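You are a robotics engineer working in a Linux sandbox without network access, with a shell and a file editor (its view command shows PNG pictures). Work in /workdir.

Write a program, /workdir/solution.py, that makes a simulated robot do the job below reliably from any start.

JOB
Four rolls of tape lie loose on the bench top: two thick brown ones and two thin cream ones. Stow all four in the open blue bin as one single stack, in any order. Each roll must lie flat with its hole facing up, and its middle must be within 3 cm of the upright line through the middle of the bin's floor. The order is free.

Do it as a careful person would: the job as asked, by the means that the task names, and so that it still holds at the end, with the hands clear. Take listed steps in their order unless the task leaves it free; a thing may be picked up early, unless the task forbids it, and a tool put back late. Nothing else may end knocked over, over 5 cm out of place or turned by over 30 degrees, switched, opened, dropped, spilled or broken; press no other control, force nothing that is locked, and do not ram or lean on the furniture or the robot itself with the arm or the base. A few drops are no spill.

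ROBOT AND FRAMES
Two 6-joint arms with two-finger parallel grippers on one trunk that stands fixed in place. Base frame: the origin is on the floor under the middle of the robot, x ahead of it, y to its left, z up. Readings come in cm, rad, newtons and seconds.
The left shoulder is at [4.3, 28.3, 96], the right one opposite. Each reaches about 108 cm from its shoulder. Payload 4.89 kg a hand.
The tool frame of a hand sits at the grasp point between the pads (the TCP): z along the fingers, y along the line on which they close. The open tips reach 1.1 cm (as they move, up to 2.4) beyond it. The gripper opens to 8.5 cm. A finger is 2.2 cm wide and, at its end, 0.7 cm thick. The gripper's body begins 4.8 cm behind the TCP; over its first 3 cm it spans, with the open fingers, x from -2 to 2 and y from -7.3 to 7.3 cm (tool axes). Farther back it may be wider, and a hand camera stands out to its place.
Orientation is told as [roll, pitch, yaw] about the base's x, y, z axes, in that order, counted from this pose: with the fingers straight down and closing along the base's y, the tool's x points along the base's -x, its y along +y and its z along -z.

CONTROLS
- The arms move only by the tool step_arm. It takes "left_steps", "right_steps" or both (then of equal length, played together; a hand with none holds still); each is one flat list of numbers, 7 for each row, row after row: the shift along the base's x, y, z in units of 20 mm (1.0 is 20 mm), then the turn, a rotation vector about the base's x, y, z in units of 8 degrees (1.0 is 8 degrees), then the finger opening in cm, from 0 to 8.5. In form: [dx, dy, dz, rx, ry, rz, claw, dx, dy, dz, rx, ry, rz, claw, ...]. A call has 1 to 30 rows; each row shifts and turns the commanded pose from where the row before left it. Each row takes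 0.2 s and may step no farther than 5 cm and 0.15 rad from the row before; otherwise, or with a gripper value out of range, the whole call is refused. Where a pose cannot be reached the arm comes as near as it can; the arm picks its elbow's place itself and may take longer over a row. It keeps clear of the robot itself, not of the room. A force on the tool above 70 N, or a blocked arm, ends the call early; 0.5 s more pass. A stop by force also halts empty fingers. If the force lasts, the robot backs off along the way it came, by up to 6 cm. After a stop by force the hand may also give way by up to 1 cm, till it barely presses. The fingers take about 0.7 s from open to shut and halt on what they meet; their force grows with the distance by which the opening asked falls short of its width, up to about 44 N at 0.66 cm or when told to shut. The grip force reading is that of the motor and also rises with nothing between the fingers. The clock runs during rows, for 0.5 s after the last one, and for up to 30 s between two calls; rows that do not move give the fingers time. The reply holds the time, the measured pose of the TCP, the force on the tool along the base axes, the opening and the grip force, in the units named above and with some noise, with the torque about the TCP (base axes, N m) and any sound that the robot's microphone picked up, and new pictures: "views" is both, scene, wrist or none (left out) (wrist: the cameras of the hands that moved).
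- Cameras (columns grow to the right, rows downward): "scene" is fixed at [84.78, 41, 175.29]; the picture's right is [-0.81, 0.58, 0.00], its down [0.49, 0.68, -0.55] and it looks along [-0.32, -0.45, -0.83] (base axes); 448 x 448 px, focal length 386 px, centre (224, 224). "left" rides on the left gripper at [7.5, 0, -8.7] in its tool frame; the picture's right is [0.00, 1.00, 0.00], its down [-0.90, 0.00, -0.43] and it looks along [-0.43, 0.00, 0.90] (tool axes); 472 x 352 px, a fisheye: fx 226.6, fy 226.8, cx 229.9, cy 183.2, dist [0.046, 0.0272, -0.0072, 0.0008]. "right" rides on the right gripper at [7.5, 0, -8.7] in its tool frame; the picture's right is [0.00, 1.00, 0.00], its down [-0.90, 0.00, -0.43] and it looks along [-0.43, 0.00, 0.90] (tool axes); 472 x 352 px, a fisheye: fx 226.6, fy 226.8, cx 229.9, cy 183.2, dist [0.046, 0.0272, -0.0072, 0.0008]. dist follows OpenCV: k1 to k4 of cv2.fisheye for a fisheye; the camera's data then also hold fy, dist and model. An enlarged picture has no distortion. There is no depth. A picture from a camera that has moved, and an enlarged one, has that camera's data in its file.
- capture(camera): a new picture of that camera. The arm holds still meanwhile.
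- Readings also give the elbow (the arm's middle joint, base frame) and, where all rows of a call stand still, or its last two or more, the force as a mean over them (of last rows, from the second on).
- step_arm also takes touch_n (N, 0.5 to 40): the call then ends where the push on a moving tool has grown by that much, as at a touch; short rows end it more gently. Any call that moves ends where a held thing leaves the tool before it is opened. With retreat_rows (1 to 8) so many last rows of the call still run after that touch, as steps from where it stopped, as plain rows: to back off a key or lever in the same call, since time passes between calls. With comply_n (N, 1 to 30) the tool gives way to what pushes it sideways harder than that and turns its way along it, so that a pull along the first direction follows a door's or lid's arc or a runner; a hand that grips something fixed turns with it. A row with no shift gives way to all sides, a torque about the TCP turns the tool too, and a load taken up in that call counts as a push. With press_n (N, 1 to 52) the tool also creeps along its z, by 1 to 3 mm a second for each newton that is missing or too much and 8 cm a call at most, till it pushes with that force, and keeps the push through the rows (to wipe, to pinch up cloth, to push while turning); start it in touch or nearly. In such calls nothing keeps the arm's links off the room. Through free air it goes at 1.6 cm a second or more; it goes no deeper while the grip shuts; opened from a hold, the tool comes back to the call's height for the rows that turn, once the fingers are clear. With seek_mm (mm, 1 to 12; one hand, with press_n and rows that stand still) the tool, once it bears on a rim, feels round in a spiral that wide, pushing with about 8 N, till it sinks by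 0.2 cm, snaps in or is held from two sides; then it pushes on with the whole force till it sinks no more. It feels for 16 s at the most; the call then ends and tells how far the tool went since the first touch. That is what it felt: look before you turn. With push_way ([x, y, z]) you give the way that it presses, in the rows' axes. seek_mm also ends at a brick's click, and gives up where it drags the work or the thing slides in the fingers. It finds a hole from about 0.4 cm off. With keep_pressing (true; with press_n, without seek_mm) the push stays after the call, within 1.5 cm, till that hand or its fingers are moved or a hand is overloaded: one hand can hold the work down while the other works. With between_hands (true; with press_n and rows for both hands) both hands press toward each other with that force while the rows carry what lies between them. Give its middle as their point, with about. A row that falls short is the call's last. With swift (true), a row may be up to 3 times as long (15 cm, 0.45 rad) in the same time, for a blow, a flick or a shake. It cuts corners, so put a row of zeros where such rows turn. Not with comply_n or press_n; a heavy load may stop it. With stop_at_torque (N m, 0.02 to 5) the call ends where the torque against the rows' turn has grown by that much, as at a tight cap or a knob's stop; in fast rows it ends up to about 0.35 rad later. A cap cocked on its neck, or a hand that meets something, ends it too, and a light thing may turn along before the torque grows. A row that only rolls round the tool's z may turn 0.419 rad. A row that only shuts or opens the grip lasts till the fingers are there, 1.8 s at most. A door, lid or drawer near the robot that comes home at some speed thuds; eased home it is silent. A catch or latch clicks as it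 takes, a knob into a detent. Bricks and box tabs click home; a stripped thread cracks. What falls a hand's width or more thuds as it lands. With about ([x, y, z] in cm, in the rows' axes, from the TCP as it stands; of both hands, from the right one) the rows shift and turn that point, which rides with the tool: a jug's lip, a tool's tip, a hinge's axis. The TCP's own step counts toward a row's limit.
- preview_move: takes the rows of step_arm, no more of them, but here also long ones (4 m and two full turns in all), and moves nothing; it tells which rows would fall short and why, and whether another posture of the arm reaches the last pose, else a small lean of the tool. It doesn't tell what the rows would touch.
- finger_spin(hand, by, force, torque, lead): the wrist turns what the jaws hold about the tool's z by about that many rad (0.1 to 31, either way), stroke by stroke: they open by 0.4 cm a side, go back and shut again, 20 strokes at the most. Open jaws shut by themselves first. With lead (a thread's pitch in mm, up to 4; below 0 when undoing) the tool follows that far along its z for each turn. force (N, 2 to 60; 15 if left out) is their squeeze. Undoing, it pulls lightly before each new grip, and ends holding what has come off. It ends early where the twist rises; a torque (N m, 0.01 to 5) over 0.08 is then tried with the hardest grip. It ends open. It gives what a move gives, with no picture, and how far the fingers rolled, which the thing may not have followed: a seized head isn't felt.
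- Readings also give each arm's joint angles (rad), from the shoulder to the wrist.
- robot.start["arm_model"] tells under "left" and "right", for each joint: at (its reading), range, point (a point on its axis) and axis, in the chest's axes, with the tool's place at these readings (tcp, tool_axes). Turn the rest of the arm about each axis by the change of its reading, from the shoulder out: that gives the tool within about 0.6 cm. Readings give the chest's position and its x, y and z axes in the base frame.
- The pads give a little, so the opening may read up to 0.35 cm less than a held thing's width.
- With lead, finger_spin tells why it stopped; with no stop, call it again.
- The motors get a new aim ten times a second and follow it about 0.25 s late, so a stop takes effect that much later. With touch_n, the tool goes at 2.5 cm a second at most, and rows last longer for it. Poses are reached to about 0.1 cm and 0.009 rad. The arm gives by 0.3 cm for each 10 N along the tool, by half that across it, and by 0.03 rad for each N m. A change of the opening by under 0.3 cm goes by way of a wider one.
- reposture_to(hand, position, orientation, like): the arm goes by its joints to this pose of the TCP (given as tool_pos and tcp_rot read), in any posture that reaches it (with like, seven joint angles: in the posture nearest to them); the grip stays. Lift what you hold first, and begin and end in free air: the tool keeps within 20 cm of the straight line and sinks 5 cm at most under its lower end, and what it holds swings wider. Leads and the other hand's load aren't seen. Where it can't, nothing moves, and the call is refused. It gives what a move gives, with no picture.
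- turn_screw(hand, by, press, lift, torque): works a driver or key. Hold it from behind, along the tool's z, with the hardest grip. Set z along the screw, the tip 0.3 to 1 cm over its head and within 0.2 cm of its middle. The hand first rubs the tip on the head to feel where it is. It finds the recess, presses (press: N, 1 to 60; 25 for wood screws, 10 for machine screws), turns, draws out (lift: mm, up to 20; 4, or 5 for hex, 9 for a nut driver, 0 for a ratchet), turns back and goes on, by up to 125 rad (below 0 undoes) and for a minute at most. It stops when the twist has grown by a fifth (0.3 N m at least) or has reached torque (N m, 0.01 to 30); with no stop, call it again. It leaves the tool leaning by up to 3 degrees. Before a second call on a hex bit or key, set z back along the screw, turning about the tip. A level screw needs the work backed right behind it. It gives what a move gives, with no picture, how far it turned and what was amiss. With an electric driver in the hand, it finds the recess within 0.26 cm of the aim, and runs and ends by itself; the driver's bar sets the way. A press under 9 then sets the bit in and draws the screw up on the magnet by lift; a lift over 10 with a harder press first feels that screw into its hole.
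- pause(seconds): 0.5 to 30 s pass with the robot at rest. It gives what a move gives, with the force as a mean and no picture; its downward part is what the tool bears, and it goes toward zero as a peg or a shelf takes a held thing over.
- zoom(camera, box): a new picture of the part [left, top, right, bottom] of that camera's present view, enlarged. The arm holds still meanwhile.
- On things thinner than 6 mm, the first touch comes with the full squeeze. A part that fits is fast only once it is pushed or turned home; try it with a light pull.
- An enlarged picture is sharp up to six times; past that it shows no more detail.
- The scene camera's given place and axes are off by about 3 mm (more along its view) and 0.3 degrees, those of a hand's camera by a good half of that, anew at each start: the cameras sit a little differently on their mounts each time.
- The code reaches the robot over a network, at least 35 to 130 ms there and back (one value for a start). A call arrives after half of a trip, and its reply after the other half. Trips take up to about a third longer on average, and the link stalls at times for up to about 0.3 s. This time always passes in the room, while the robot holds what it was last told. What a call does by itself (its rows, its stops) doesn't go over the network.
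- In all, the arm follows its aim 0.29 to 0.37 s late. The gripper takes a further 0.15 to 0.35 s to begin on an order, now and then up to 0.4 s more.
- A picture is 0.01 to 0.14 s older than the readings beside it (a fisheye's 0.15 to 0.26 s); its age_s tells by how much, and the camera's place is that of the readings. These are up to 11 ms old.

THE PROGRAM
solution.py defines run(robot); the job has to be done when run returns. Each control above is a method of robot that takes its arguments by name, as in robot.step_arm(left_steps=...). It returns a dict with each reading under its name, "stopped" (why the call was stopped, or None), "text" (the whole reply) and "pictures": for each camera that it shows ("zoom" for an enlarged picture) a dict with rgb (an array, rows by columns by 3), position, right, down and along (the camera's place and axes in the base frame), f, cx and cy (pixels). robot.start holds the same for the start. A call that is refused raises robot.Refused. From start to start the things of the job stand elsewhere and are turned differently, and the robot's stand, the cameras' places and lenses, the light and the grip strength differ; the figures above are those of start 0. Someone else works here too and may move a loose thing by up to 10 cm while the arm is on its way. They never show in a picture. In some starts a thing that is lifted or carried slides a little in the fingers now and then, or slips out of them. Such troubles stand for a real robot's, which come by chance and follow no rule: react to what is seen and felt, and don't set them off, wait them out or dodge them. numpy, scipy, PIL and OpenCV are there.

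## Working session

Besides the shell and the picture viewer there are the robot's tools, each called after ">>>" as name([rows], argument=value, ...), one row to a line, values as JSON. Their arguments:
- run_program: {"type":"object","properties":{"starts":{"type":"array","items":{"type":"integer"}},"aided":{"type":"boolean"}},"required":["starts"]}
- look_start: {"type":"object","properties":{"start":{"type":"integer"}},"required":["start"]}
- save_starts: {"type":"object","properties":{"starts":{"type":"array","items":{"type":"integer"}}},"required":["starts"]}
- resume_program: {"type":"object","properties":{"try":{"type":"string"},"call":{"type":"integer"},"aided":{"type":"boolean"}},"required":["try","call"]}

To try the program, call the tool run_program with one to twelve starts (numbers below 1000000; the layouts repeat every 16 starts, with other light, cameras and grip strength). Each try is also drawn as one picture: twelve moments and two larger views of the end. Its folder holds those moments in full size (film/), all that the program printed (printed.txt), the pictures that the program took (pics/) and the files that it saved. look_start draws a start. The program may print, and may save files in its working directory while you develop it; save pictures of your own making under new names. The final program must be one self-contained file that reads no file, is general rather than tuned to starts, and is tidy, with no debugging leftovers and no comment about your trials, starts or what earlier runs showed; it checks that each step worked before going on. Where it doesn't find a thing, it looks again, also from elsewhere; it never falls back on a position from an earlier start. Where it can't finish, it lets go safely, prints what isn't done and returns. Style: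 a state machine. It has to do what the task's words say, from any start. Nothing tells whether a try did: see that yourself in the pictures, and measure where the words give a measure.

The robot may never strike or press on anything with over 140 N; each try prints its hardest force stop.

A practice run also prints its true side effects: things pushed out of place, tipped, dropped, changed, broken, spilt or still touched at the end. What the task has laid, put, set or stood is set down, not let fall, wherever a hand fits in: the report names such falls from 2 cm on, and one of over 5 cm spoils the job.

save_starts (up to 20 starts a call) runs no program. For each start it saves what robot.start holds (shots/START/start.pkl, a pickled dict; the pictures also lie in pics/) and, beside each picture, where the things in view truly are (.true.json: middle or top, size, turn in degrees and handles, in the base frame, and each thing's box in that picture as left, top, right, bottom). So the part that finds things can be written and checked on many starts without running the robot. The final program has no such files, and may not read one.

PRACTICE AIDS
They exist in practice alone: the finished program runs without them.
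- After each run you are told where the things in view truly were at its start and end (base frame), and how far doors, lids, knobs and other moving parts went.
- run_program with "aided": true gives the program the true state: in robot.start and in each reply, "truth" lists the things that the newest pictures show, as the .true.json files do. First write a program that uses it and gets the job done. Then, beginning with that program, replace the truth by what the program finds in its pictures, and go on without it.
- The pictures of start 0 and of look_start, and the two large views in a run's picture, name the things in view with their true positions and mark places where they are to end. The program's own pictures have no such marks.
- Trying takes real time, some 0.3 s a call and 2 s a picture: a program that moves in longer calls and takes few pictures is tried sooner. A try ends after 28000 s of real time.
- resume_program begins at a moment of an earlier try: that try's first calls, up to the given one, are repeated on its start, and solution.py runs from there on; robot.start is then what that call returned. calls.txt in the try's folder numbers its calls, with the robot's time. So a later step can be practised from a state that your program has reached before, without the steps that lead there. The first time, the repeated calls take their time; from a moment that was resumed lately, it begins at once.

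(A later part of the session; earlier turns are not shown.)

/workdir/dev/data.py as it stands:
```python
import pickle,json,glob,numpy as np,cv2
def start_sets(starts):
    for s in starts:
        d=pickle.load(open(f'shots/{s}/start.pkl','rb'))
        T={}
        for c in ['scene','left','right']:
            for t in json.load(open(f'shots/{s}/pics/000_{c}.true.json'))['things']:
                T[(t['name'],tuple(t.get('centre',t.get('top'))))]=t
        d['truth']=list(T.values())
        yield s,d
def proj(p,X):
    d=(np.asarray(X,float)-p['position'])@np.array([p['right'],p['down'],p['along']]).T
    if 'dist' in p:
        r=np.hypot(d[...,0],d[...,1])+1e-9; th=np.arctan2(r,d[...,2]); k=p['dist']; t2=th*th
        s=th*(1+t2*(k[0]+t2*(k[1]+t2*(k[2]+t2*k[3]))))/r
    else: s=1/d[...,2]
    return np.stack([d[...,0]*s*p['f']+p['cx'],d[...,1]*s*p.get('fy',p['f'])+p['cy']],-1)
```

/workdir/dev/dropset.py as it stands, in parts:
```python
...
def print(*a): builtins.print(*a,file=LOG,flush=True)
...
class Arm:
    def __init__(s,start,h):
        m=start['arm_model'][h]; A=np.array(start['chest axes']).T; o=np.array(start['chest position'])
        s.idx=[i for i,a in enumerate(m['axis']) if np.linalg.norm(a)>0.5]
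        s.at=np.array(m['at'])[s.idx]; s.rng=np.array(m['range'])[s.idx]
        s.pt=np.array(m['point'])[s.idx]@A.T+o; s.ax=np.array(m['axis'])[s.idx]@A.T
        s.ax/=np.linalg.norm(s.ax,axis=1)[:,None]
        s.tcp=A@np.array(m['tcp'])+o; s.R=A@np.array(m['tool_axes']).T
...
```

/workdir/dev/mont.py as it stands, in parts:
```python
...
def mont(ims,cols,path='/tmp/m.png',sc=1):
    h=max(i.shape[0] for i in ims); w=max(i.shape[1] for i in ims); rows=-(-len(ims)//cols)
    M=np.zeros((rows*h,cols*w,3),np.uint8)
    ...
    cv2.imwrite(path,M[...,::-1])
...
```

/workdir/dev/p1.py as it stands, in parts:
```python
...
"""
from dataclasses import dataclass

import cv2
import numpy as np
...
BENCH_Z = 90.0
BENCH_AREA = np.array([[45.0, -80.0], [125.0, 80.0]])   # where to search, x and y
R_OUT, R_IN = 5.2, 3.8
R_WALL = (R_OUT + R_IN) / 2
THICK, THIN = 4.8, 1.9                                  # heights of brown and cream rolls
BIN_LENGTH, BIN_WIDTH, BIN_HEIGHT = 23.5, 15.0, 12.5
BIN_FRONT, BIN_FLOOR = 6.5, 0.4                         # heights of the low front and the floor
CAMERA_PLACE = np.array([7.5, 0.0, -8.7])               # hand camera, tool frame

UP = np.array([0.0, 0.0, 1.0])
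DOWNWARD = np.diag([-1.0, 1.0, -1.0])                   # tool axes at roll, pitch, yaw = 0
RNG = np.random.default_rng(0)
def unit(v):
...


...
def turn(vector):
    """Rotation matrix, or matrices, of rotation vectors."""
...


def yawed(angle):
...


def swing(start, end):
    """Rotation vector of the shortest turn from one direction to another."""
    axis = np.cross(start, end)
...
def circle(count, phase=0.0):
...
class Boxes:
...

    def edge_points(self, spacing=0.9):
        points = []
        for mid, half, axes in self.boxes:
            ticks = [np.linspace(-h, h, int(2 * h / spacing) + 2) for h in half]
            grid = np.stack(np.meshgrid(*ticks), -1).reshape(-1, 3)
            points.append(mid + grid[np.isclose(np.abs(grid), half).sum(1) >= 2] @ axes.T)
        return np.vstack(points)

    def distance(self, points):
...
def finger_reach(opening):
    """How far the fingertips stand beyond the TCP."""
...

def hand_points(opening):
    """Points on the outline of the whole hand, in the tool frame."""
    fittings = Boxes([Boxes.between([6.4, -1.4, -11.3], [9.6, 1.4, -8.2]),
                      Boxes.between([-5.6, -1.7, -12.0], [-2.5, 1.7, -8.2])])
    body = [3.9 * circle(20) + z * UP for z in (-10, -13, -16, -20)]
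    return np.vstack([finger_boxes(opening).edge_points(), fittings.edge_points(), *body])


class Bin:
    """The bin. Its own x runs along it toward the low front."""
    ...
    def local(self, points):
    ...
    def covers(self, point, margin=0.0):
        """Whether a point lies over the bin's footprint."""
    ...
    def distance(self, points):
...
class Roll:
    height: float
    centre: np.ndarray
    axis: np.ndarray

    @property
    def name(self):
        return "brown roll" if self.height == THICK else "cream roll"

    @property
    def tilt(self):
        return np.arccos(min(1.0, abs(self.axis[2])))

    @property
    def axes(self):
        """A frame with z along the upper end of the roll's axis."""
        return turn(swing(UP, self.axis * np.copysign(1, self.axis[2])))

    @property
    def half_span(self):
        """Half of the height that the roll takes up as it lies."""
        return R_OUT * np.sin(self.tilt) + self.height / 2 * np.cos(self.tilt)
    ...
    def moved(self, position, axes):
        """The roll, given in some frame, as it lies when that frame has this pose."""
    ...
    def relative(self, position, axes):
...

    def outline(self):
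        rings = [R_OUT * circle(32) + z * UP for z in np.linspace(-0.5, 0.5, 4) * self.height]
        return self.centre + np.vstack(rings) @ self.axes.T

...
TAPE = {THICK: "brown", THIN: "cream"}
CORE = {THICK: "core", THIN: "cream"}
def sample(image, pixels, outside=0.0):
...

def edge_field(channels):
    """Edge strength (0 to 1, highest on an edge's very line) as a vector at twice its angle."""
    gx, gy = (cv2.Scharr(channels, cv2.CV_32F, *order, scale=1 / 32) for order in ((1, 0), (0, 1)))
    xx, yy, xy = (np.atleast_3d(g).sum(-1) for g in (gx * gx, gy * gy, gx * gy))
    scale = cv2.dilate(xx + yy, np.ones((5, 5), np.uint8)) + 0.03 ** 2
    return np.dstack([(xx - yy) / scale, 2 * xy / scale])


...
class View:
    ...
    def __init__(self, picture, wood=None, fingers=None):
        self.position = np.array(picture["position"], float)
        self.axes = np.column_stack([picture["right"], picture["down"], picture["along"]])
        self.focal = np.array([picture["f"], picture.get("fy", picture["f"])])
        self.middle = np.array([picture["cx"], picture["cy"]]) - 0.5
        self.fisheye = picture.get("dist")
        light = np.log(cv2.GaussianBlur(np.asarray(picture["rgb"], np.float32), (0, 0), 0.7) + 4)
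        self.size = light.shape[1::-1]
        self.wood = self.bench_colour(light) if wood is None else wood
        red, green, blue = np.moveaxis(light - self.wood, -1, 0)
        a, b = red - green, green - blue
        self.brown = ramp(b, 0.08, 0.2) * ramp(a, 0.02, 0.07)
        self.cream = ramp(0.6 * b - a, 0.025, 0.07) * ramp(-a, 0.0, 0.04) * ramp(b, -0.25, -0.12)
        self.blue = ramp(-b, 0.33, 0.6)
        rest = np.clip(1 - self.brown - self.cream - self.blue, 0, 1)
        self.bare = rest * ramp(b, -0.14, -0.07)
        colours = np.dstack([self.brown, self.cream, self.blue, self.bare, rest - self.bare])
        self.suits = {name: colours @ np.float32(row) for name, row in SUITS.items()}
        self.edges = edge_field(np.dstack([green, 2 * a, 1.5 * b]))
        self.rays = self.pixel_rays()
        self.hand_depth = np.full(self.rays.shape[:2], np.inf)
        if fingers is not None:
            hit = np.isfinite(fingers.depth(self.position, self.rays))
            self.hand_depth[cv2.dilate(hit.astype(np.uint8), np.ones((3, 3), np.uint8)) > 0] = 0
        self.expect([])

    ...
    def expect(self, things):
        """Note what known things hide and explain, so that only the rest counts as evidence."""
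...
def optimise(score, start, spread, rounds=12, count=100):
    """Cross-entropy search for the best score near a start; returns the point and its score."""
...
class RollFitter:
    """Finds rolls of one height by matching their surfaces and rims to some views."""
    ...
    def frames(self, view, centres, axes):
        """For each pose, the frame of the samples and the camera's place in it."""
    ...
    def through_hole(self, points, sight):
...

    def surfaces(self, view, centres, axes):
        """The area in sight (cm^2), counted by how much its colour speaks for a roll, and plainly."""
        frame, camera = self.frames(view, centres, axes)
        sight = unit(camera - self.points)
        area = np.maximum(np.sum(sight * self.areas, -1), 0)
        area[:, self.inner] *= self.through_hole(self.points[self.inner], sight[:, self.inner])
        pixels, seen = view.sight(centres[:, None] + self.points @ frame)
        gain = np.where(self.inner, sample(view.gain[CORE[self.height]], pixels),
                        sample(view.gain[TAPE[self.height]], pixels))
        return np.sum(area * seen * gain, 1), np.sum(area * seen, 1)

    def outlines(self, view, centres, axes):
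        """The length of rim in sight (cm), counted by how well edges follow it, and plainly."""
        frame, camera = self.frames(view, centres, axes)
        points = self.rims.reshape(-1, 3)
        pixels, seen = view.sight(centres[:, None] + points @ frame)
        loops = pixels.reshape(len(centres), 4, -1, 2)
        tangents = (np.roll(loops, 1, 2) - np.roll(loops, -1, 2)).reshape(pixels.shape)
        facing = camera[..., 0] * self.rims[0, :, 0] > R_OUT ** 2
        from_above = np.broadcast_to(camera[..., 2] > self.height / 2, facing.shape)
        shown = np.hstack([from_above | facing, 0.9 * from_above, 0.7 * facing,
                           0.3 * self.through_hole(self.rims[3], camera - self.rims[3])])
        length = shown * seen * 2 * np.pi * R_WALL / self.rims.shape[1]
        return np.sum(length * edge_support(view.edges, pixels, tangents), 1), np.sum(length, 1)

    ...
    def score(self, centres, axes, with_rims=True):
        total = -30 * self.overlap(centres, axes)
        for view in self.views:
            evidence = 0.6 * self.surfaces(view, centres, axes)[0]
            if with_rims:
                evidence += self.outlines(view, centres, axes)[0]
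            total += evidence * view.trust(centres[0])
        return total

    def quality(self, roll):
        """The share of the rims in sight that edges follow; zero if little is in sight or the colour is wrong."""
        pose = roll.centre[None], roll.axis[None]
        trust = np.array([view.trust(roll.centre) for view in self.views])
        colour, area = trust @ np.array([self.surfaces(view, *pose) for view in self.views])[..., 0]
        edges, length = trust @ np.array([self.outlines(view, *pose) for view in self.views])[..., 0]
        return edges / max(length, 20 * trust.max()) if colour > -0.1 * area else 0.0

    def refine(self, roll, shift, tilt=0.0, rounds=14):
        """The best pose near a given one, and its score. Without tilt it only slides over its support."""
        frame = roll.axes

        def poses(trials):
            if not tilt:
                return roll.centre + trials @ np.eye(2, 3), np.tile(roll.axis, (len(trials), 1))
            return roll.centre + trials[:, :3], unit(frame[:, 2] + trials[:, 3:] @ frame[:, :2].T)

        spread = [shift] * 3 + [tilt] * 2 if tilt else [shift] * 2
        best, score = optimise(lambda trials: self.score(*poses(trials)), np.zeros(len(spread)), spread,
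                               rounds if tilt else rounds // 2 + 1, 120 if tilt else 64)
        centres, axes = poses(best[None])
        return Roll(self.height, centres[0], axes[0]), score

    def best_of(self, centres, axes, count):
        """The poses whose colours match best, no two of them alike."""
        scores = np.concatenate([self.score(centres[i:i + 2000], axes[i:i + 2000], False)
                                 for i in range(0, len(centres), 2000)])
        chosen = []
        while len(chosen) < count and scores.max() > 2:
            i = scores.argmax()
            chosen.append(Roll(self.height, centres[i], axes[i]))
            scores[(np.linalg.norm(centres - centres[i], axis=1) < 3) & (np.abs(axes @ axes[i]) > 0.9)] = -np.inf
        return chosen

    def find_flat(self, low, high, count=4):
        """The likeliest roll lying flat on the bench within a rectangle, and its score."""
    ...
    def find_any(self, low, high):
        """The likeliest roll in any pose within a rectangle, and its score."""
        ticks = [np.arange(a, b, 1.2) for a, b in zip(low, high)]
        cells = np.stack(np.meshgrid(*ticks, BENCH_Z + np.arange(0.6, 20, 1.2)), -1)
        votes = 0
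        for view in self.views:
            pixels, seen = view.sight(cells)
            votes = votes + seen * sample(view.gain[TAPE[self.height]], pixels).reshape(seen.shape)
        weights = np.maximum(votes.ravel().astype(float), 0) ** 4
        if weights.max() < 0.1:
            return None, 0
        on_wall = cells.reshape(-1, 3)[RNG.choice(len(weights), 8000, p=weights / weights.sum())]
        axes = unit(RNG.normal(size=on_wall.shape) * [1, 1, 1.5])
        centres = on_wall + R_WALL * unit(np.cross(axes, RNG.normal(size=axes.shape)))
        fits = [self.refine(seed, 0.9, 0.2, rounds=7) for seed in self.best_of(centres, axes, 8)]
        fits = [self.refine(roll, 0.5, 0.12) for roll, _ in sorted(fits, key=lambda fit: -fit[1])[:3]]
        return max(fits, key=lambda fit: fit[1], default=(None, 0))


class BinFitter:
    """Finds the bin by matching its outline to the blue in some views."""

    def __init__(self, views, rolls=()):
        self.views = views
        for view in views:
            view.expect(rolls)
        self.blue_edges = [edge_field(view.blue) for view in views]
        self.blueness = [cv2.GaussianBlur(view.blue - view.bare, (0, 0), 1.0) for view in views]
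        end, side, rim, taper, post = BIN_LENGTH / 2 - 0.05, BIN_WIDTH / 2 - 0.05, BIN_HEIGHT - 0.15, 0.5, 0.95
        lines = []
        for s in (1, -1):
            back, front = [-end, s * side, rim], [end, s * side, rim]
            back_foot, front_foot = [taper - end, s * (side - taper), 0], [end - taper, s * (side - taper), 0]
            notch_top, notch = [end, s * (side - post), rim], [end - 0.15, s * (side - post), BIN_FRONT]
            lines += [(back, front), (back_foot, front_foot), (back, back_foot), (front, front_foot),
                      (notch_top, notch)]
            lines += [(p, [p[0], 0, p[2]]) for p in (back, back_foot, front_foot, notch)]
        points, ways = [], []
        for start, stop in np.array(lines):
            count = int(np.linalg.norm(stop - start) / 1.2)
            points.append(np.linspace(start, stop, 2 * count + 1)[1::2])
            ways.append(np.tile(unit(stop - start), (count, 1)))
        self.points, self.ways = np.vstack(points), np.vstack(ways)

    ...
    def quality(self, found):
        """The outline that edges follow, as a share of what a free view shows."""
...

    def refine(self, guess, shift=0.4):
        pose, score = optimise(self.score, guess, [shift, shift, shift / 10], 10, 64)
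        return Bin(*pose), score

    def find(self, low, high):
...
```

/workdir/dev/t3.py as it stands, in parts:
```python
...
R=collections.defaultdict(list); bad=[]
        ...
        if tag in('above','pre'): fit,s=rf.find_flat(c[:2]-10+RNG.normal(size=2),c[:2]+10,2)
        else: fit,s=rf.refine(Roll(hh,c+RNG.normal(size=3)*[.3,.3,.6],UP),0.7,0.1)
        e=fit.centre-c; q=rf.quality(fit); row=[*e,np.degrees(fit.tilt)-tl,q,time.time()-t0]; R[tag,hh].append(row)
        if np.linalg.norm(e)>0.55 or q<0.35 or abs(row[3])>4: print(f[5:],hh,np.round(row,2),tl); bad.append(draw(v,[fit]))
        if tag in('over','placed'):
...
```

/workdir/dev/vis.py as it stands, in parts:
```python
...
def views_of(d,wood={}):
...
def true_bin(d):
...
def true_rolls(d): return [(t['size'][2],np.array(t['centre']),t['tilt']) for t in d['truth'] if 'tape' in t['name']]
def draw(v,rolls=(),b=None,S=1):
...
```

View /tmp/m.png

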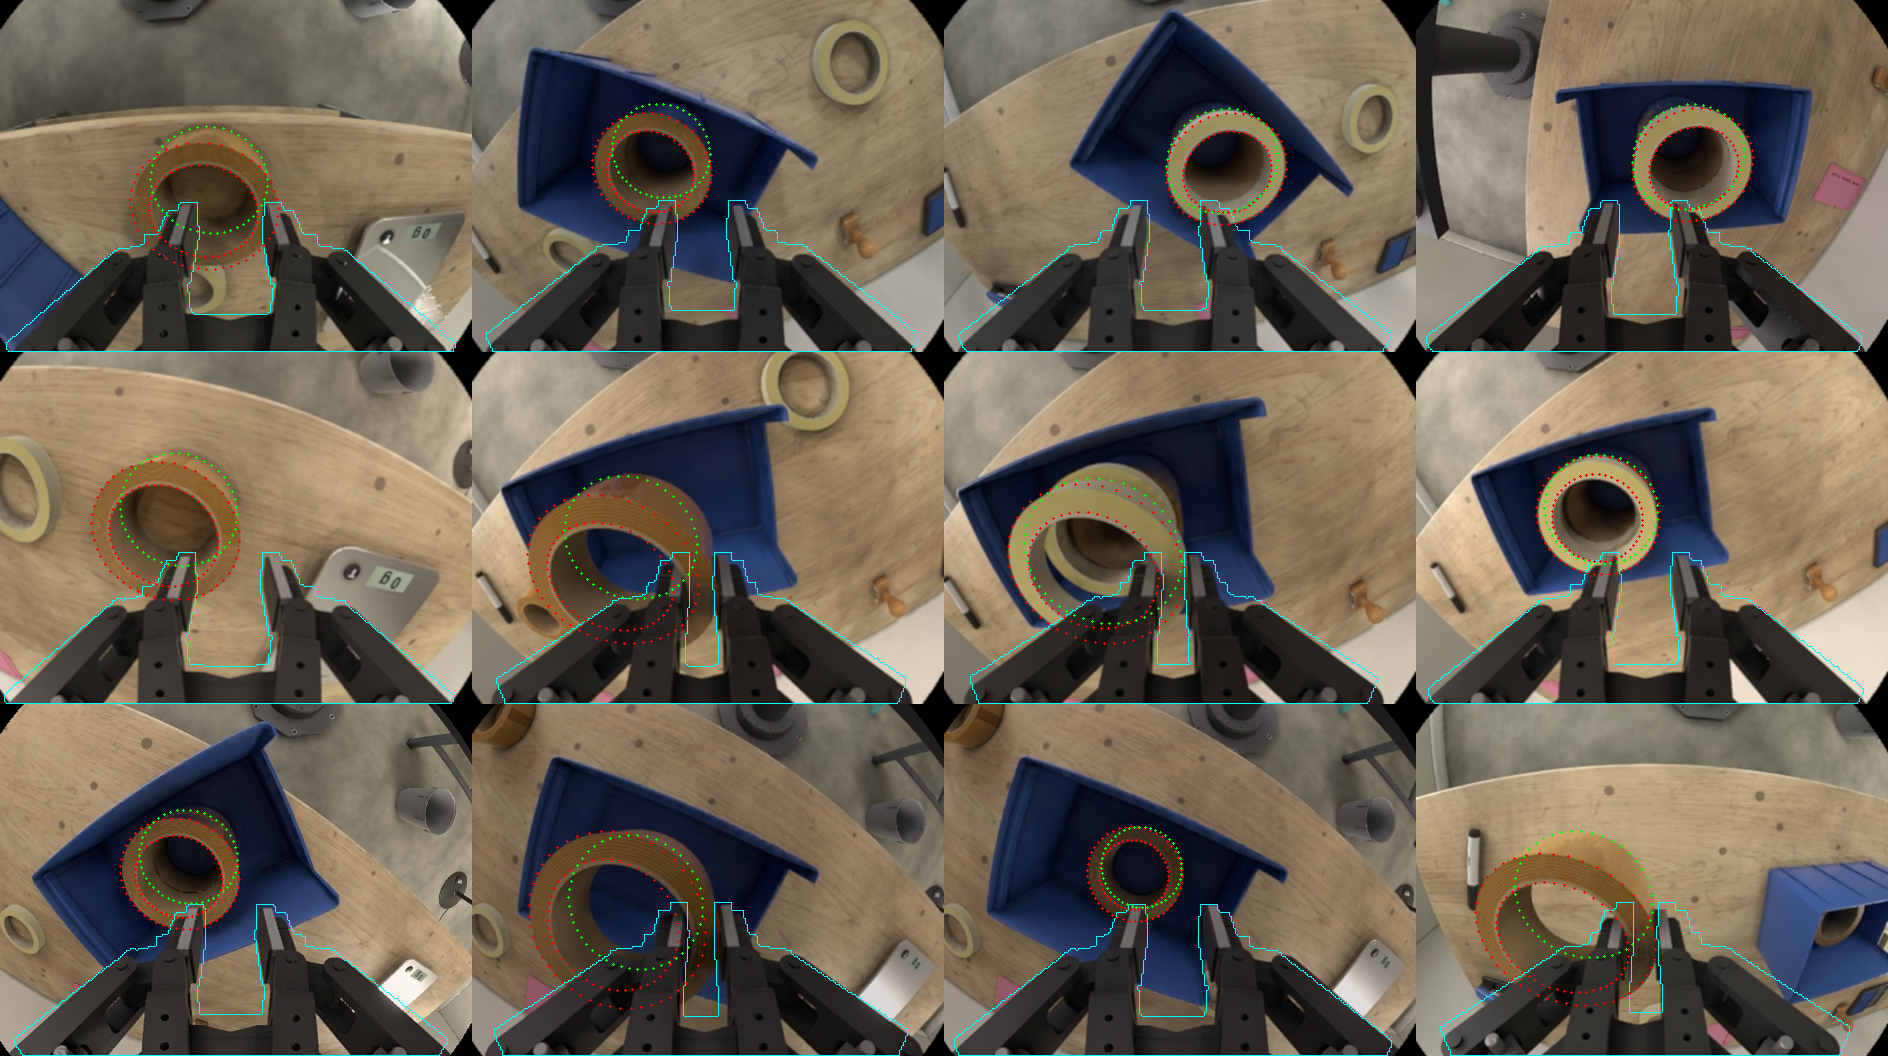

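```bash
cd /workdir; python3 - <<'EOF'
s=open('dev/p1.py').read()
s=s.replace('''        self.edges = edge_field(np.dstack([green, 2 * a, 1.5 * b]))
''','''        red, green, blue = np.exp([red, green, blue])
        self.edges = edge_field(np.dstack([green, 2 * (red - green), 2 * (green - blue)]), 0.02)
''')
s=s.replace("def edge_field(channels):","def edge_field(channels, noise):").replace("+ 0.03 ** 2","+ noise ** 2").replace("edge_field(view.blue)","edge_field(view.blue, 0.03)")
s=s.replace('''    def best_of(''','''    def track(self, roll, shift=0.7, tilt=0.1):
        """Like refine, with several runs, so that a near miss doesn't hold the search."""
        fits = [self.refine(roll, shift * part, tilt * part) for part in (0.3, 1.0, 1.0, 1.5)]
        for _ in range(2):
            fits.append(self.refine(max(fits, key=lambda fit: fit[1])[0], 0.4, 0.06))
        return max(fits, key=lambda fit: fit[1])

    def best_of(''')
s=s.replace('''        fits = [self.refine(roll, 0.5, 0.12) for roll, _ in sorted(fits, key=lambda fit: -fit[1])[:3]]
        return max(fits, key=lambda fit: fit[1], default=(None, 0))
''','''        fits = [self.refine(roll, 0.5, 0.12) for roll, _ in sorted(fits, key=lambda fit: -fit[1])[:4]]
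        return self.track(max(fits, key=lambda fit: fit[1])[0]) if fits else (None, 0)
''')
open('dev/p1.py','w').write(s)
s=open('dev/t3.py').read()
s=s.replace("rf.refine(Roll(hh,c+RNG.normal(size=3)*[.3,.3,.6],UP),0.7,0.1)","rf.track(Roll(hh,c+RNG.normal(size=3)*[.3,.3,.6],UP))").replace("if np.linalg.norm(e)>0.55 or","if tag=='pre' and np.linalg.norm(e)>1.5: R[tag,hh].pop(); continue\n        if np.linalg.norm(e)>0.6 or")
open('dev/t3.py','w').write(s)
EOF
python3 dev/t3.py
cat > dev/t4.py <<'EOF'
from vis import *
ims=[]
for r in sorted(glob.glob(sys.argv[1])):
    fs=sorted(glob.glob(r+'/*_insp.pkl'))
    if not fs: continue
    sv=pickle.load(open(glob.glob(r+'/*_survey.pkl')[0],'rb')); W={c:v.wood for c,v in views_of(sv).items()}
    D=[pickle.load(open(f,'rb')) for f in fs]; V=[v for d in D for v in views_of(d,W).values()]
    end=pickle.load(open(glob.glob(r+'/*_end.pkl')[0],'rb')); b=true_bin(end); T=true_rolls(end)
    inb=[t for t in T if b.covers(t[1],4)]
    if not inb: continue
    stack=[Roll(*t[:2],UP) for t in inb if t[2]<2 and np.linalg.norm(t[1][:2]-b.middle[:2])<1]
    lost=[t for t in inb if not any(t[1] is s.centre for s in stack)]
    others=[Roll(*t[:2],UP) for t in T if not b.covers(t[1],4)]
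    out=[]
    for hh in(THICK,THIN):
        t0=time.time(); rf=RollFitter(hh,V,[b]+stack+others); fit,s=rf.find_any(b.middle[:2]-22,b.middle[:2]+22)
        if fit is None: out.append('none'); continue
        q=rf.quality(fit)
        if lost and lost[0][0]==hh: out.append(f'TRUE {np.round(fit.centre-lost[0][1],2)} tilt {np.degrees(fit.tilt):.0f}/{lost[0][2]} s{s:.0f} q{q:.2f} T{time.time()-t0:.1f}'); ims.append(draw(V[1],[fit]))
        else: out.append(f'false s{s:.0f} q{q:.2f}')
    print(r[5:],*out)
mont(ims[:8],4)
EOF
python3 dev/t4.py 'runs/005*'
```

```text
005_start10/013_placed.pkl 1.9 [ 0.52 -0.3   0.09  0.21  0.79  0.39] 0
005_start11/004_over.pkl 4.8 [-0.6  -1.79 -1.3   3.63  0.43  0.44] 1
005_start13/004_over.pkl 4.8 [-0.21  0.06  0.58  0.83  0.64  0.53] 0
005_start13/005_placed.pkl 4.8 [-0.19 -0.02  0.57  0.27  0.76  0.52] 0
('above', 1.9) 10 mean [ 0.21 -0.1  -0.05  0.    0.72  0.03] min [ 0.01 -0.32 -0.05  0.    0.62  0.02] max [ 0.44  0.13 -0.05  0.    0.79  0.04]
('above', 4.8) 9 mean [ 0.1  -0.04  0.    0.    0.64  0.07] min [-0.1  -0.34  0.    0.    0.56  0.05] max [0.22 0.28 0.   0.   0.7  0.1 ]
('bin over', 1.9) 12 mean [ 0.04  0.02 -0.06  0.53] min [-0.19 -0.1  -1.    0.41] max [0.58 0.17 0.65 0.63]
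('bin over', 4.8) 20 mean [-0.05  0.06 -0.14  0.54] min [-0.43 -0.25 -0.81  0.41] max [0.35 0.51 0.47 0.66]
('bin placed', 1.9) 11 mean [ 0.09  0.08 -0.11  0.65] min [-0.21 -0.18 -0.98  0.45] max [0.68 0.36 0.82 0.85]
('bin placed', 4.8) 22 mean [-0.05  0.01 -0.12  0.6 ] min [-0.77 -0.71 -0.83  0.43] max [0.63 0.61 0.76 0.89]
('lift', 1.9) 17 mean [ 0.03 -0.03  0.02  0.1   0.68  0.4 ] min [-0.26 -0.28 -0.32 -0.77  0.64  0.31] max [0.38 0.14 0.25 0.62 0.76 0.49]
('lift', 4.8) 26 mean [ 0.03 -0.04 -0.02  0.16  0.71  0.48] min [-0.22 -0.25 -0.38 -0.63  0.49  0.37] max [0.41 0.19 0.58 0.87 0.78 0.62]
('over', 1.9) 12 mean [ 0.06  0.01 -0.01  0.16  0.73  0.39] min [-0.16 -0.15 -0.35 -0.22  0.65  0.31] max [0.46 0.13 0.17 0.48 0.82 0.47]
('over', 4.8) 20 mean [-0.03 -0.11 -0.07  0.41  0.72  0.46] min [-0.6  -1.79 -1.3  -0.57  0.43  0.36] max [0.43 0.23 0.58 3.63 0.83 0.58]
('placed', 1.9) 11 mean [ 0.03 -0.01  0.1   0.66  0.74  0.39] min [-0.21 -0.3  -0.15  0.21  0.65  0.32] max [0.52 0.21 0.32 1.45 0.79 0.47]
('placed', 4.8) 22 mean [-0.01 -0.03  0.07  0.75  0.72  0.45] min [-0.2  -0.25 -0.26  0.07  0.65  0.36] max [0.27 0.17 0.57 1.79 0.78 0.56]
('pre', 1.9) 18 mean [-0.01 -0.04 -0.05  0.    0.65  0.03] min [-0.29 -0.28 -0.05  0.    0.52  0.02] max [ 0.24  0.12 -0.05  0.    0.77  0.04]
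('pre', 4.8) 23 mean [ 0.02 -0.03  0.    0.    0.55  0.06] min [-0.26 -0.18  0.    0.    0.38  0.03] max [0.21 0.19 0.   0.   0.69 0.08]
005_start10 none TRUE [-0.47  0.02  0.33] tilt 60/120 s156 q0.63 T2.3
005_start11 false s73 q0.00 TRUE [-0.25  0.08  0.43] tilt 19/18 s223 q0.80 T2.8
005_start13 TRUE [-0.02 -0.01 -0.34] tilt 51/52 s191 q0.59 T3.6 false s39 q0.08
005_start14 none TRUE [-0.06 -0.    0.16] tilt 1/0 s186 q0.72 T2.2
005_start15 none TRUE [-0.09  0.   -0.13] tilt 18/19 s191 q0.64 T2.5
005_start16 false s22 q0.28 TRUE [ 0.08 -0.14  0.06] tilt 3/4 s194 q0.69 T2.7
005_start17 none none
005_start20 TRUE [-0.28 -0.02 -0.11] tilt 0/0 s187 q0.73 T3.8 false s124 q0.69
005_start7 TRUE [ 0.08 -0.11  0.33] tilt 2/0 s189 q0.77 T3.3 false s136 q0.73
005_start9 TRUE [ 0.03 -0.11 -0.02] tilt 1/0 s210 q0.69 T3.2 false s144 q0.70
```

```bash
cd /workdir; python3 - <<'EOF'
s=open('dev/p1.py').read()
a=s.index("    def surfaces("); b=s.index("    def outlines(")
s=s[:a]+'''    def surfaces(self, view, centres, axes, tape, core):
        """The area in sight (cm^2), weighted by a picture's values for the tape and the core, and plainly."""
        frame, camera = self.frames(view, centres, axes)
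        sight = unit(camera - self.points)
        area = np.maximum(np.sum(sight * self.areas, -1), 0)
        area[:, self.inner] *= self.through_hole(self.points[self.inner], sight[:, self.inner])
        pixels, seen = view.sight(centres[:, None] + self.points @ frame)
        values = np.where(self.inner, sample(core, pixels), sample(tape, pixels))
        return np.sum(area * seen * values, 1), np.sum(area * seen, 1)

'''+s[b:]
s=s.replace("            evidence = 0.6 * self.surfaces(view, centres, axes)[0]\n","            gains = view.gain[TAPE[self.height]], view.gain[CORE[self.height]]\n            evidence = 0.6 * self.surfaces(view, centres, axes, *gains)[0]\n")
a=s.index("    def quality(self, roll):"); b=s.index("    def refine(self, roll")
s=s[:a]+'''    def support(self, roll):
        """The share of a roll's rims in sight that edges follow, and the length in sight in the best view."""
        edges, length = np.array([self.outlines(view, roll.centre[None], roll.axis[None])
                                  for view in self.views])[..., 0].T
        trust = np.array([view.trust(roll.centre) for view in self.views])
        return trust @ edges / max(trust @ length, 1.0), length.max()

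    def believes(self, roll):
        """Whether enough of such a roll shows, with its edges and in its own colour."""
        tint = 0
        for view in self.views:
            brownness = (view.brown - view.cream) * (1 if self.height == THICK else -1)
            tint += self.surfaces(view, roll.centre[None], roll.axis[None], brownness, brownness)[0][0]
        share, length = self.support(roll)
        return share > 0.3 and length > 20 and tint > 0

    def doubts(self, roll):
        """Whether a roll should show well and doesn't."""
        share, length = self.support(roll)
        return share < 0.2 and length > 30

'''+s[b:]
s=s.replace('''    def track(self, roll, shift=0.7, tilt=0.1):
        """Like refine, with several runs, so that a near miss doesn't hold the search."""
        fits = [self.refine(roll, shift * part, tilt * part) for part in (0.3, 1.0, 1.0, 1.5)]
''','''    def track(self, *guesses):
        """The best free pose near some guesses. Several runs, so that a near miss doesn't hold the search."""
        fits = [self.refine(roll, shift, shift / 7) for roll in guesses for shift in (0.25, 0.7, 1.0)]
''')
s=s.replace('''class BinFitter:''','''    def settle(self, roll):
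        """A roll that was fitted freely, laid exactly flat if it lies on the bench, the bin's floor or a roll."""
        levels = [BENCH_Z]
        for thing in self.known:
            if isinstance(thing, Bin) and thing.covers(roll.centre):
                levels[0] += BIN_FLOOR
            elif isinstance(thing, Roll) and np.linalg.norm((thing.centre - roll.centre)[:2]) < R_IN:
                levels.append(thing.top)
        level = min(levels, key=lambda z: abs(z + self.height / 2 - roll.centre[2]))
        if roll.tilt > FLAT or abs(level + self.height / 2 - roll.centre[2]) > 0.9:
            return roll
        return self.refine(Roll(self.height, np.append(roll.centre[:2], level + self.height / 2), UP), 0.3)[0]

    def locate(self, low, high, guess=None):
        """A roll within a rectangle, or None. A plain place on the bench is preferred to an odd pose."""
        flat, flat_score = self.find_flat(low, high)
        guesses = [roll for roll in (flat, guess) if roll is not None]
        free, free_score = self.track(*guesses) if guesses else (None, 0)
        if flat is not None and self.believes(flat) and flat_score > 0.85 * free_score:
            return self.settle(flat)
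        if free is None or self.support(free)[0] < 0.5 or not self.believes(free):
            free = max((free, free_score), self.find_any(low, high), key=lambda fit: fit[1])[0]
        return self.settle(free) if free is not None and self.believes(free) else None


class BinFitter:''').replace("\n\n\n    def settle","\n\n    def settle")
s=s.replace("CAMERA_PLACE = ","FLAT = np.radians(5)                                    # the most tilt that counts as lying flat\nCAMERA_PLACE = ")
s=s.replace('''    def refine(self, guess, shift=0.4):
        pose, score = optimise(self.score, guess, [shift, shift, shift / 10], 10, 64)
        return Bin(*pose), score
''','''    def refine(self, guess, shift=0.4, hold=0.0):
        """The best bin near a guess, and its score. With hold, the guess counts as evidence too."""
        def score(poses):
            return self.score(poses) - hold * np.sum(np.square((poses - guess) * [1, 1, 10]), 1)

        pose, value = optimise(score, guess, [shift, shift, shift / 10], 12, 96)
        return Bin(*pose), value
''')
s=s.replace('''    def outline(self):''','''    def shifted(self, offset):
        return Roll(self.height, self.centre + offset, self.axis)

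    def outline(self):''')
s=s.replace("def edge_points(self, spacing=0.9)","def edge_points(self, spacing=1.1)")
open('dev/p1.py','w').write(s)
EOF
cat > dev/p2.py <<'EOF'


# ---------------------------------------------------------------- planning

HANDS = {"left": 1, "right": -1}
HEADROOM = 3.0          # between what is carried and the highest thing on the bench
LEAST_GAP = 0.3         # between the hand and anything that it must not touch
PINCH_RADIUS = 4.4      # where flat pads close on the curved wall
PINCH_WIDTH = 1.55


class Arm:
    """What one arm can reach. Poses are a TCP position and tool axes, one or many."""

    def __init__(self, start, hand):
        model = start["arm_model"][hand]
        chest, origin = np.array(start["chest axes"]).T, np.array(start["chest position"])
        base, shoulder, _, elbow, first, second, third = np.array(model["point"]) @ chest.T + origin
        across = unit(chest @ model["axis"][1])
        self.base = np.append(base[:2], shoulder[2])
        self.upper, self.fore, self.wrist = (np.linalg.norm(np.cross(link, across))
                                             for link in (elbow - shoulder, first - elbow, third - second))
        self.offset = (third - base) @ across
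        self.tool = np.linalg.norm(chest @ model["tcp"] + origin - third)

    def heading(self, position, axes):
        """The direction of the upright plane in which the arm bends."""
        x, y, _ = np.moveaxis(position - self.tool * axes[..., 2] - self.base, -1, 0)
        return np.arctan2(y, x) - np.arcsin(np.clip(self.offset / np.hypot(x, y), -1, 1))

    def posture(self, position, axes):
        """The cost of holding poses (infinite out of reach), and points along the forearm and wrist."""
        ahead, across, _ = np.moveaxis(yawed(self.heading(position, axes)), -1, 0)
        x, y, z = np.moveaxis(axes, -1, 0)
        link = unit(np.cross(z, across))
        third = position - self.tool * z
        second = third - self.wrist * link
        first = second - self.offset * across
        span = np.linalg.norm(first - self.base, axis=-1)
        bend = np.arccos(np.clip((span ** 2 - self.upper ** 2 - self.fore ** 2) / (2 * self.upper * self.fore), -1, 1))
        spin = np.abs(np.arctan2(np.sum(y * link, -1), -np.sum(x * link, -1)))
        rise = np.arctan2(self.fore * np.sin(bend), self.upper + self.fore * np.cos(bend))
        elbow = self.base + self.upper * (turn(-across * rise[..., None]) @ unit(first - self.base)[..., None])[..., 0]
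        links = np.stack([*np.linspace(elbow, first, 8), (first + second) / 2, second, third], -2)
        fine = (bend > 0.25) & (bend < 2.6) & (spin < 2.6) & (np.abs(np.sum(z * across, -1)) < 0.8)
        return np.where(fine, 0.25 * spin + 2 * np.maximum(0.6 - bend, 0), np.inf), links

    def outward(self, position, angle):
        """The turn that points the fingers away from the arm's base, which adds to its reach."""
        return turn(np.cross(unit((position - self.base) * [1, 1, 0]), UP) * np.asarray(angle)[..., None])

    def raised(self, position, axes, shape, pivot, level):
        """Poses above given ones with a shape (tool frame) over a level, leaning as needed; and their cost."""
        centre = position + axes @ pivot
        high, high_axes, cost = position.copy(), axes.copy(), np.full(len(position), np.inf)
        for lean in np.radians(np.arange(0, 31, 5)):
            leaned = self.outward(position, lean) @ axes
            lifted = centre - leaned @ pivot
            lifted[:, 2] = np.maximum(level - (leaned[:, 2] @ shape.T).min(1), position[:, 2] + 5)
            take = np.isinf(cost) & np.isfinite(self.posture(lifted, leaned)[0])
            high[take], high_axes[take], cost[take] = lifted[take], leaned[take], 2 * lean
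        return high, high_axes, cost

    def viewpoint(self, target, distance, least_lean=0):
        """A pose from which the hand's camera has a point in plain view, or None."""
        upright = yawed(self.heading(target, DOWNWARD)) @ DOWNWARD
        for lean in np.radians(np.arange(least_lean, 46, 5)):
            axes = self.outward(target, lean) @ upright
            position = target - axes @ (CAMERA_PLACE + distance * unit(np.array([-0.17, 0, 1])))
            if np.isfinite(self.posture(position, axes)[0]):
                return position, axes
        return None


@dataclass
class Grip:
    """A way to hold a roll."""
    held: Roll          # the roll in the tool frame
    width: float        # the opening once the fingers have shut
    depth: float        # how far the fingertips reach over the roll
    cost: float


def grips_for(height):
    """Pinches of the wall, one finger in the hole, and for a roll on its edge pinches across its faces."""
    reach, grips = finger_reach(PINCH_WIDTH), []
    depths = (3.2, 2.6, 1.7) if height == THICK else (1.65, 1.2)
    for side in (1, -1):
        for depth in depths:
            for slant in np.radians([0, 10, -10, 20, -20, 30, -30, 40, -40, 55, -55]):
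                axes = turn([0, -slant, 0]) @ DOWNWARD
                tip = [0.6 * depth * np.sin(slant), side * PINCH_RADIUS, height / 2 - depth + 1.1 * abs(np.sin(slant))]
                held = Roll(height, np.zeros(3), UP).relative(tip - reach * axes[:, 2], axes)
                grips.append(Grip(held, PINCH_WIDTH, depth, 4 * abs(slant) + 3 * (depths[0] / depth - 1)))
        for depth in (2.0, 1.2):
            held = Roll(height, (finger_reach(height) - depth + R_OUT) * UP, np.array([0.0, side, 0.0]))
            grips.append(Grip(held, height, depth, 3 * (2.0 / depth - 1)))
    return sorted(grips, key=lambda grip: grip.cost)


@dataclass
class Pick:
    """How to take a roll: the hand comes from high by way of near to the pose, and lifts back to high."""
    hand: str
    roll: Roll
    grip: Grip
    opening: float
    pose: tuple
    near: tuple
    high: tuple
    cost: float
    direct: bool = False    # whether this grip can also put the roll on the stack


@dataclass
class Put:
    """How to set a held roll down: the hand goes from high to the pose, where the roll touches."""
    pose: tuple
    high: tuple
    roll: Roll
    cost: float


def combinations(*choices):
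    return [grid.ravel() for grid in np.meshgrid(*choices)]


def cheapest(costs, further_cost, limit):
    """The candidate with the least total cost under a limit, or None; the further cost is only worked out as needed."""
    order, best = np.argsort(costs), None
    for start in range(0, len(order), 24):
        batch = order[start:start + 24]
        batch = batch[costs[batch] < limit]
        if len(batch) == 0:
            break
        totals = costs[batch] + further_cost(batch)
        if totals.min() < limit:
            best, limit = batch[totals.argmin()], totals.min()
    return best, limit


def place_points(points, position, axes):
    return position[:, None] + points @ axes.transpose(0, 2, 1)


def crowding(gap):
    """The cost of passing something by a gap."""
    return np.where(gap < LEAST_GAP, np.inf, 2 * np.maximum(1.4 - gap, 0))


def gap_to(things, points):
    """For each set of points, its least distance to any of some things."""
    gap = np.full(len(points), np.inf)
    for thing in things:
        gap = np.minimum(gap, thing.distance(points).min(1))
    return gap


class Bench:
    """What is known to be where, and how to move among it."""

    def __init__(self, start):
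        self.arms = {hand: Arm(start, hand) for hand in HANDS}
        self.bin, self.stack, self.loose = None, [], []
        ticks = [np.arange(a, b) for a, b in BENCH_AREA.T]
        self.cells = np.stack(np.meshgrid(*ticks, [BENCH_Z], indexing="ij"), -1)[:, :, 0]
        self.room = np.zeros(self.cells.shape[:2])

    def things(self, *but):
        rolls = [roll for roll in self.stack + self.loose if roll not in but]
        return rolls if self.bin is None else [self.bin] + rolls

    def missing(self):
        """The heights of the rolls whose places aren't known."""
        heights = [THICK, THICK, THIN, THIN]
        for roll in self.stack + self.loose:
            heights.remove(roll.height)
        return heights

    def stack_level(self):
        return BENCH_Z + BIN_FLOOR + sum(roll.height for roll in self.stack)

    def clear_level(self, *but):
        return HEADROOM + max([BENCH_Z + BIN_HEIGHT] + [roll.top for roll in self.stack + self.loose if roll not in but])

    def set_bin(self, found):
        """Take a new place for the bin. If it has really moved, the stack has gone with it."""
        if self.bin is not None and np.abs(self.bin.local(found.middle)).max() > 1.0:
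            self.stack = [roll.relative(self.bin.middle, self.bin.axes).moved(found.middle, found.axes)
                          for roll in self.stack]
        self.bin = found

    def fits_on_stack(self, roll):
        offsets = [np.linalg.norm((roll.centre - point)[:2])
                   for point in [self.bin.middle] + [below.centre for below in self.stack[-1:]]]
        return roll.tilt < FLAT and abs(roll.bottom - self.stack_level()) < 0.3 and max(offsets) < 2.2

    def adopt(self):
        """Count as stacked every loose roll that lies where the next one belongs."""
        for roll in sorted(self.loose, key=lambda roll: roll.centre[2]):
            if self.fits_on_stack(roll):
                self.loose.remove(roll)
                self.stack.append(roll)

    def map_room(self, views):
        """For each cell of the bench, the distance to whatever else lies on it, or to its edge."""
        bare, seen_at_all = 0, False
        for view in views:
            view.expect(self.things())
            pixels, seen = view.sight(self.cells)
            bare, seen_at_all = np.maximum(bare, seen * sample(view.bare, pixels)), seen_at_all | seen
        taken = (seen_at_all & (bare < 0.4)).astype(np.uint8)
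        taken = cv2.morphologyEx(taken, cv2.MORPH_OPEN, np.ones((2, 2), np.uint8))
        self.room = cv2.distanceTransform(1 - taken, cv2.DIST_L2, 5)

    def room_at(self, points):
        index = np.clip(np.rint(points[..., :2] - BENCH_AREA[0]).astype(int), 0, np.array(self.room.shape) - 1)
        return self.room[index[..., 0], index[..., 1]]

    def hazard(self, arm, shape, position, axes, things):
        """The cost of having the hand, with this shape, and its arm in some poses."""
        points = place_points(shape, position, axes)
        cost, links = arm.posture(position, axes)
        gap = np.minimum(gap_to(things, points), gap_to(things, links) - 5.0)
        gap[(points[..., 2].min(1) < BENCH_Z + 0.15) | (links[..., 2].min(1) < BENCH_Z + 7)] = 0
        over_clutter = (points[..., 2] < BENCH_Z + 7) & (self.room_at(points) < 2)
        return cost + crowding(gap) + 4 * over_clutter.mean(1)

    def plan_pick(self, hand, roll, grip, limit):
        """The best way for one hand to take a roll with a given grip, or None."""
        arm, others = self.arms[hand], self.things(roll)
        for slack, extra in ((2.4, 0.0), (1.3, 1.5)):
            opening = grip.width + slack
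            shape = hand_points(opening)
            clock, lean = combinations(np.radians(np.arange(0, 360, 15)), np.radians([0, 10, -10]))
            axes = roll.axes @ yawed(clock) @ grip.held.frame.T
            tip = finger_reach(grip.width) - grip.depth / 2
            pinch = roll.centre + axes @ (tip * UP - grip.held.centre)
            axes = turn(axes[:, :, 0] * lean[:, None]) @ axes
            position = pinch - tip * axes[:, :, 2]
            back = position - axes[:, :, 2] * (grip.depth + 2.2)
            slope = np.arccos(np.clip(-axes[:, 2, 2], -1, 1))
            carried = np.vstack([shape, grip.held.outline()])
            high, high_axes, costs = arm.raised(back, axes, carried, np.zeros(3), self.clear_level(roll))
            costs += np.where(slope < np.radians(56), 1.5 * slope + 15 * np.abs(lean) + extra, np.inf)
            costs[np.isinf(arm.posture(position, axes)[0])] = np.inf

            def further_cost(i):
                stops = [(position[i], axes[i]), (back[i], axes[i]), ((back[i] + high[i]) / 2, axes[i])]
                fits = np.all([gap_to([roll], place_points(shape, *stop)) > 0.1 for stop in stops], 0)
                passes = gap_to(others, place_points(shape, *stops[2])) > LEAST_GAP
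                cost = np.max([self.hazard(arm, shape, *stop, others) for stop in stops[:2]], 0)
                return np.where(fits & passes, cost, np.inf)

            i, cost = cheapest(costs, further_cost, limit)
            if i is not None:
                return Pick(hand, roll, grip, opening, (position[i], axes[i]), (back[i], axes[i]),
                            (high[i], high_axes[i]), cost)
        return None

    def plan_put(self, hand, held, width, spots, spot_costs, most_tilt, things, limit=np.inf):
        """The best way to set a held roll down with its underside at one of some spots, or None."""
        arm, shape = self.arms[hand], hand_points(width + RELEASE)
        spot, yaw, lean, ease, face = combinations(np.arange(len(spots)), np.radians(np.arange(0, 360, 10)),
                                                   np.radians([0, 4, 8]), np.radians([0, 26, 34]), [1, -1])
        axes = yawed(yaw) @ turn(swing(np.outer(face, DOWNWARD @ held.axis), UP)) @ DOWNWARD
        axes = arm.outward(spots[spot], lean) @ turn(unit(swing(axes[:, :, 2], -UP)) * ease[:, None]) @ axes
        tilt = np.arccos(np.minimum(np.abs((axes @ held.axis)[:, 2]), 1))
        keep = (tilt < most_tilt) & (axes[:, 2, 2] < -0.4)
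        spot, axes, tilt = spot[keep], axes[keep], tilt[keep]
        centre = spots[spot] + np.outer(R_OUT * np.sin(tilt) + held.height / 2 * np.cos(tilt), UP)
        position = centre - axes @ held.centre
        costs = np.where(np.isfinite(arm.posture(position, axes)[0]), spot_costs[spot] + 20 * tilt, np.inf)
        carried, level = np.vstack([shape, held.outline()]), self.clear_level()

        def further_cost(i):
            high, high_axes, cost = arm.raised(position[i], axes[i], carried, held.centre, level)
            cost += self.hazard(arm, shape, position[i], axes[i], things)
            for part in (0.25, 0.5):
                stop = between((position[i], axes[i]), (high, high_axes), part)
                cost[gap_to(things, place_points(carried, *stop)) < LEAST_GAP] = np.inf
            return cost

        i, cost = cheapest(costs, further_cost, limit)
        if i is None:
            return None
        high, high_axes, _ = arm.raised(position[[i]], axes[[i]], carried, held.centre, level)
        return Put((position[i], axes[i]), (high[0], high_axes[0]), held.moved(position[i], axes[i]), cost)

    def plan_stacking(self, hand, held, width, but=None, limit=np.inf):
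        """How to put a held roll on the stack. It may sit a little off the middle to make room for the hand."""
        below = self.bin.local(self.stack[-1].centre) if self.stack else np.zeros(3)
        along = np.clip(below[0] + np.array([0, 0.6, -0.6] if self.stack else [0, 0.8, -0.8, 1.5, -1.5]), -1.5, 1.5)
        spots = self.bin.middle + np.outer(along, self.bin.axes[:, 0]) + 0.5 * below[1] * self.bin.axes[:, 1]
        spots[:, 2] = self.stack_level()
        costs = 0.5 * np.abs(along) + (0.3 * np.abs(along - below[0]) if self.stack else 0)
        things = self.things(but, *self.stack)
        return self.plan_put(hand, held, width, spots, costs, np.radians(9), things, limit)

    def plan_setting_aside(self, hand, held, width, position):
        """How to lay a held roll on free bench, where the arm that is nearer the bin can take it."""
        spots = self.cells[::3, ::3].reshape(-1, 3)
        nearer = min(self.arms.values(), key=lambda arm: np.linalg.norm(arm.base - self.bin.middle))
        free = np.minimum(self.room_at(spots), gap_to(self.things(), spots[:, None] + UP) - 1.5)
        costs = (0.02 * np.linalg.norm(spots - position, axis=1) + 0.5 * np.maximum(14 - free, 0)
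                 + sum(0.3 * np.maximum(np.linalg.norm(spots - arm.base, axis=1) - 76, 0)
                       for arm in (nearer, self.arms[hand])))
        costs[(free < R_OUT + 1.5) | (spots[:, 0] < self.cells[self.room > 4][:, 0].min() + 10)] = np.inf
        best = np.argsort(costs)[:12]
        return self.plan_put(hand, held, width, spots[best], costs[best], np.radians(40), self.things())

    def plan_for(self, roll, to_stack=True):
        """The best way to take a roll, if possible with a grip that can stack it at once; or None."""
        best, detour = None, 12.0
        for grip in grips_for(roll.height):
            for hand in HANDS:
                limit = (np.inf if best is None else best.cost) - grip.cost
                pick = self.plan_pick(hand, roll, grip, limit) if limit > 0 else None
                if pick is None:
                    continue
                put = None
                if to_stack and grip.width == PINCH_WIDTH:
                    put = self.plan_stacking(hand, grip.held, grip.width, roll, min(limit - pick.cost, detour))
                pick.direct = put is not None
                pick.cost += grip.cost + (put.cost if pick.direct else detour + 3 * (grip.width != PINCH_WIDTH))
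                if best is None or pick.cost < best.cost:
                    best = pick
        return best

    def plan_nudge(self, roll):
        """How to drag a roll toward free room by a fingertip on its top: the hand, its start pose and the way."""
        way = unit((self.bin.middle - roll.centre) * [1, 1, 0]) * (1 if self.bin.covers(roll.centre) else -1)
        if roll.tilt > np.radians(45):
            level_axis = unit(roll.axis * [1, 1, 0])
            way = level_axis * np.copysign(1, level_axis @ way)
        face = roll.centre + (R_WALL * circle(24) + roll.height / 2 * UP) @ roll.axes.T
        rim = roll.centre + R_OUT * circle(72) @ roll.axes.T
        points = rim if roll.tilt > np.radians(45) else face
        touch = points[np.argmax(points[:, 2] + 0.02 * points @ way)]
        axes = yawed(np.radians(np.arange(0, 360, 15))) @ DOWNWARD
        position = np.tile(touch + finger_reach(0) * UP, (len(axes), 1))
        options = []
        for hand, arm in self.arms.items():
            costs = np.max([self.hazard(arm, hand_points(0), position + shift, axes, [self.bin])
                            for shift in (0 * UP, NUDGE * way - UP, 8 * UP)], 0)
            options.append((costs.min(), hand, (position[0], axes[costs.argmin()]), way))
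        cost, *plan = min(options, key=lambda option: option[0])
        return plan if np.isfinite(cost) else None


def between(start, end, part):
    """The poses part of the way from some poses to others."""
    whole = Rotation.from_matrix(end[1] @ np.swapaxes(start[1], -1, -2)).as_rotvec()
    return start[0] + part * (end[0] - start[0]), turn(part * whole) @ start[1]
EOF
python3 - <<'EOF'
s=open('/workdir/dev/p1.py').read()
s=s.replace('''    @property
    def axes(self):
        """A frame with z along the upper end of the roll's axis."""
''','''    @property
    def frame(self):
        """A frame with z along the roll's axis."""
        return turn(swing(UP, self.axis)) if self.axis[2] > 0 else turn(swing(-UP, self.axis)) @ DOWNWARD

    @property
    def axes(self):
        """A frame with z along the upper end of the roll's axis."""
''')
s=s.replace("from dataclasses import dataclass\n","from dataclasses import dataclass\nfrom functools import lru_cache\n").replace("def hand_points(","@lru_cache(maxsize=None)\ndef hand_points(")
open('/workdir/dev/p1.py','w').write(s)
s=open('/workdir/dev/p2.py').read()
s=s.replace("PINCH_WIDTH = 1.55\n","PINCH_WIDTH = 1.55\nRELEASE = 1.4           # how much the fingers open to let go\nNUDGE = 5.0             # how far a roll is dragged to free it\n")
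open('/workdir/dev/p2.py','w').write(s)
EOF
cat > dev/t5.py <<'EOF'
import sys,pickle,time,json; sys.path.insert(0,'dev')
exec(open('dev/p1.py').read()+open('dev/p2.py').read())
from data import start_sets
BINS={3:(85,5.7,90),5:(86,-3.7,132),12:(78,4,90)}
for s,d in start_sets(range(16)):
    B=Bench(d); B.room[:]=20
    if s==0:
        for h in HANDS:
            c,l=B.arms[h].posture(np.array(d[h+'_tool_pos']),DOWNWARD); print(c,np.round(l[[0,7,9,10]],1).tolist(),d[h+'_elbow'])
    bs=[t for t in d['truth'] if t['name'] in('parts bin','blue bin')]
    x,y,a=BINS[s] if not bs else (*bs[0].get('centre',bs[0].get('top'))[:2],bs[0]['yaw']); B.bin=Bin(x,y,np.radians(a-90))
    B.loose=[Roll(t['size'][2],np.array([*t['centre'][:2],90+t['size'][2]/2]),UP) for t in d['truth'] if 'tape' in t['name']]
    out=[]; t0=time.time()
    while B.loose:
        h=max(r.height for r in B.loose); P=[p for p in(B.plan_for(r) for r in B.loose if r.height==h) if p]
        if not P: out.append('NONE'); break
        p=min(P,key=lambda p:p.cost); B.loose.remove(p.roll); put=B.plan_stacking(p.hand,p.grip.held,p.grip.width)
        if put is None: out.append('INDIRECT'); break
        gap=B.bin.distance(put.pose[0]+hand_points(2.95)@put.pose[1].T).min()
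        sl=lambda R:round(np.degrees(np.arccos(min(1,-R[2,2]))))
        out.append(f'{p.hand[0]} c{p.cost:.1f} d{p.grip.depth} s{sl(p.pose[1])}/{sl(p.high[1])}>{sl(put.high[1])}/{sl(put.pose[1])} t{np.degrees(put.roll.tilt):.0f} u{B.bin.local(put.roll.centre)[0]:.1f} g{gap:.1f} |')
        B.stack.append(Roll(h,np.append(put.roll.centre[:2],B.stack_level()+h/2),UP))
    print(s,*out,f'{time.time()-t0:.1f}s')
EOF
python3 dev/t5.py
```

```text
Still running in the background as job /tmp/bash_jobs.1000/ccee1acd7525 (pid 1824).
```

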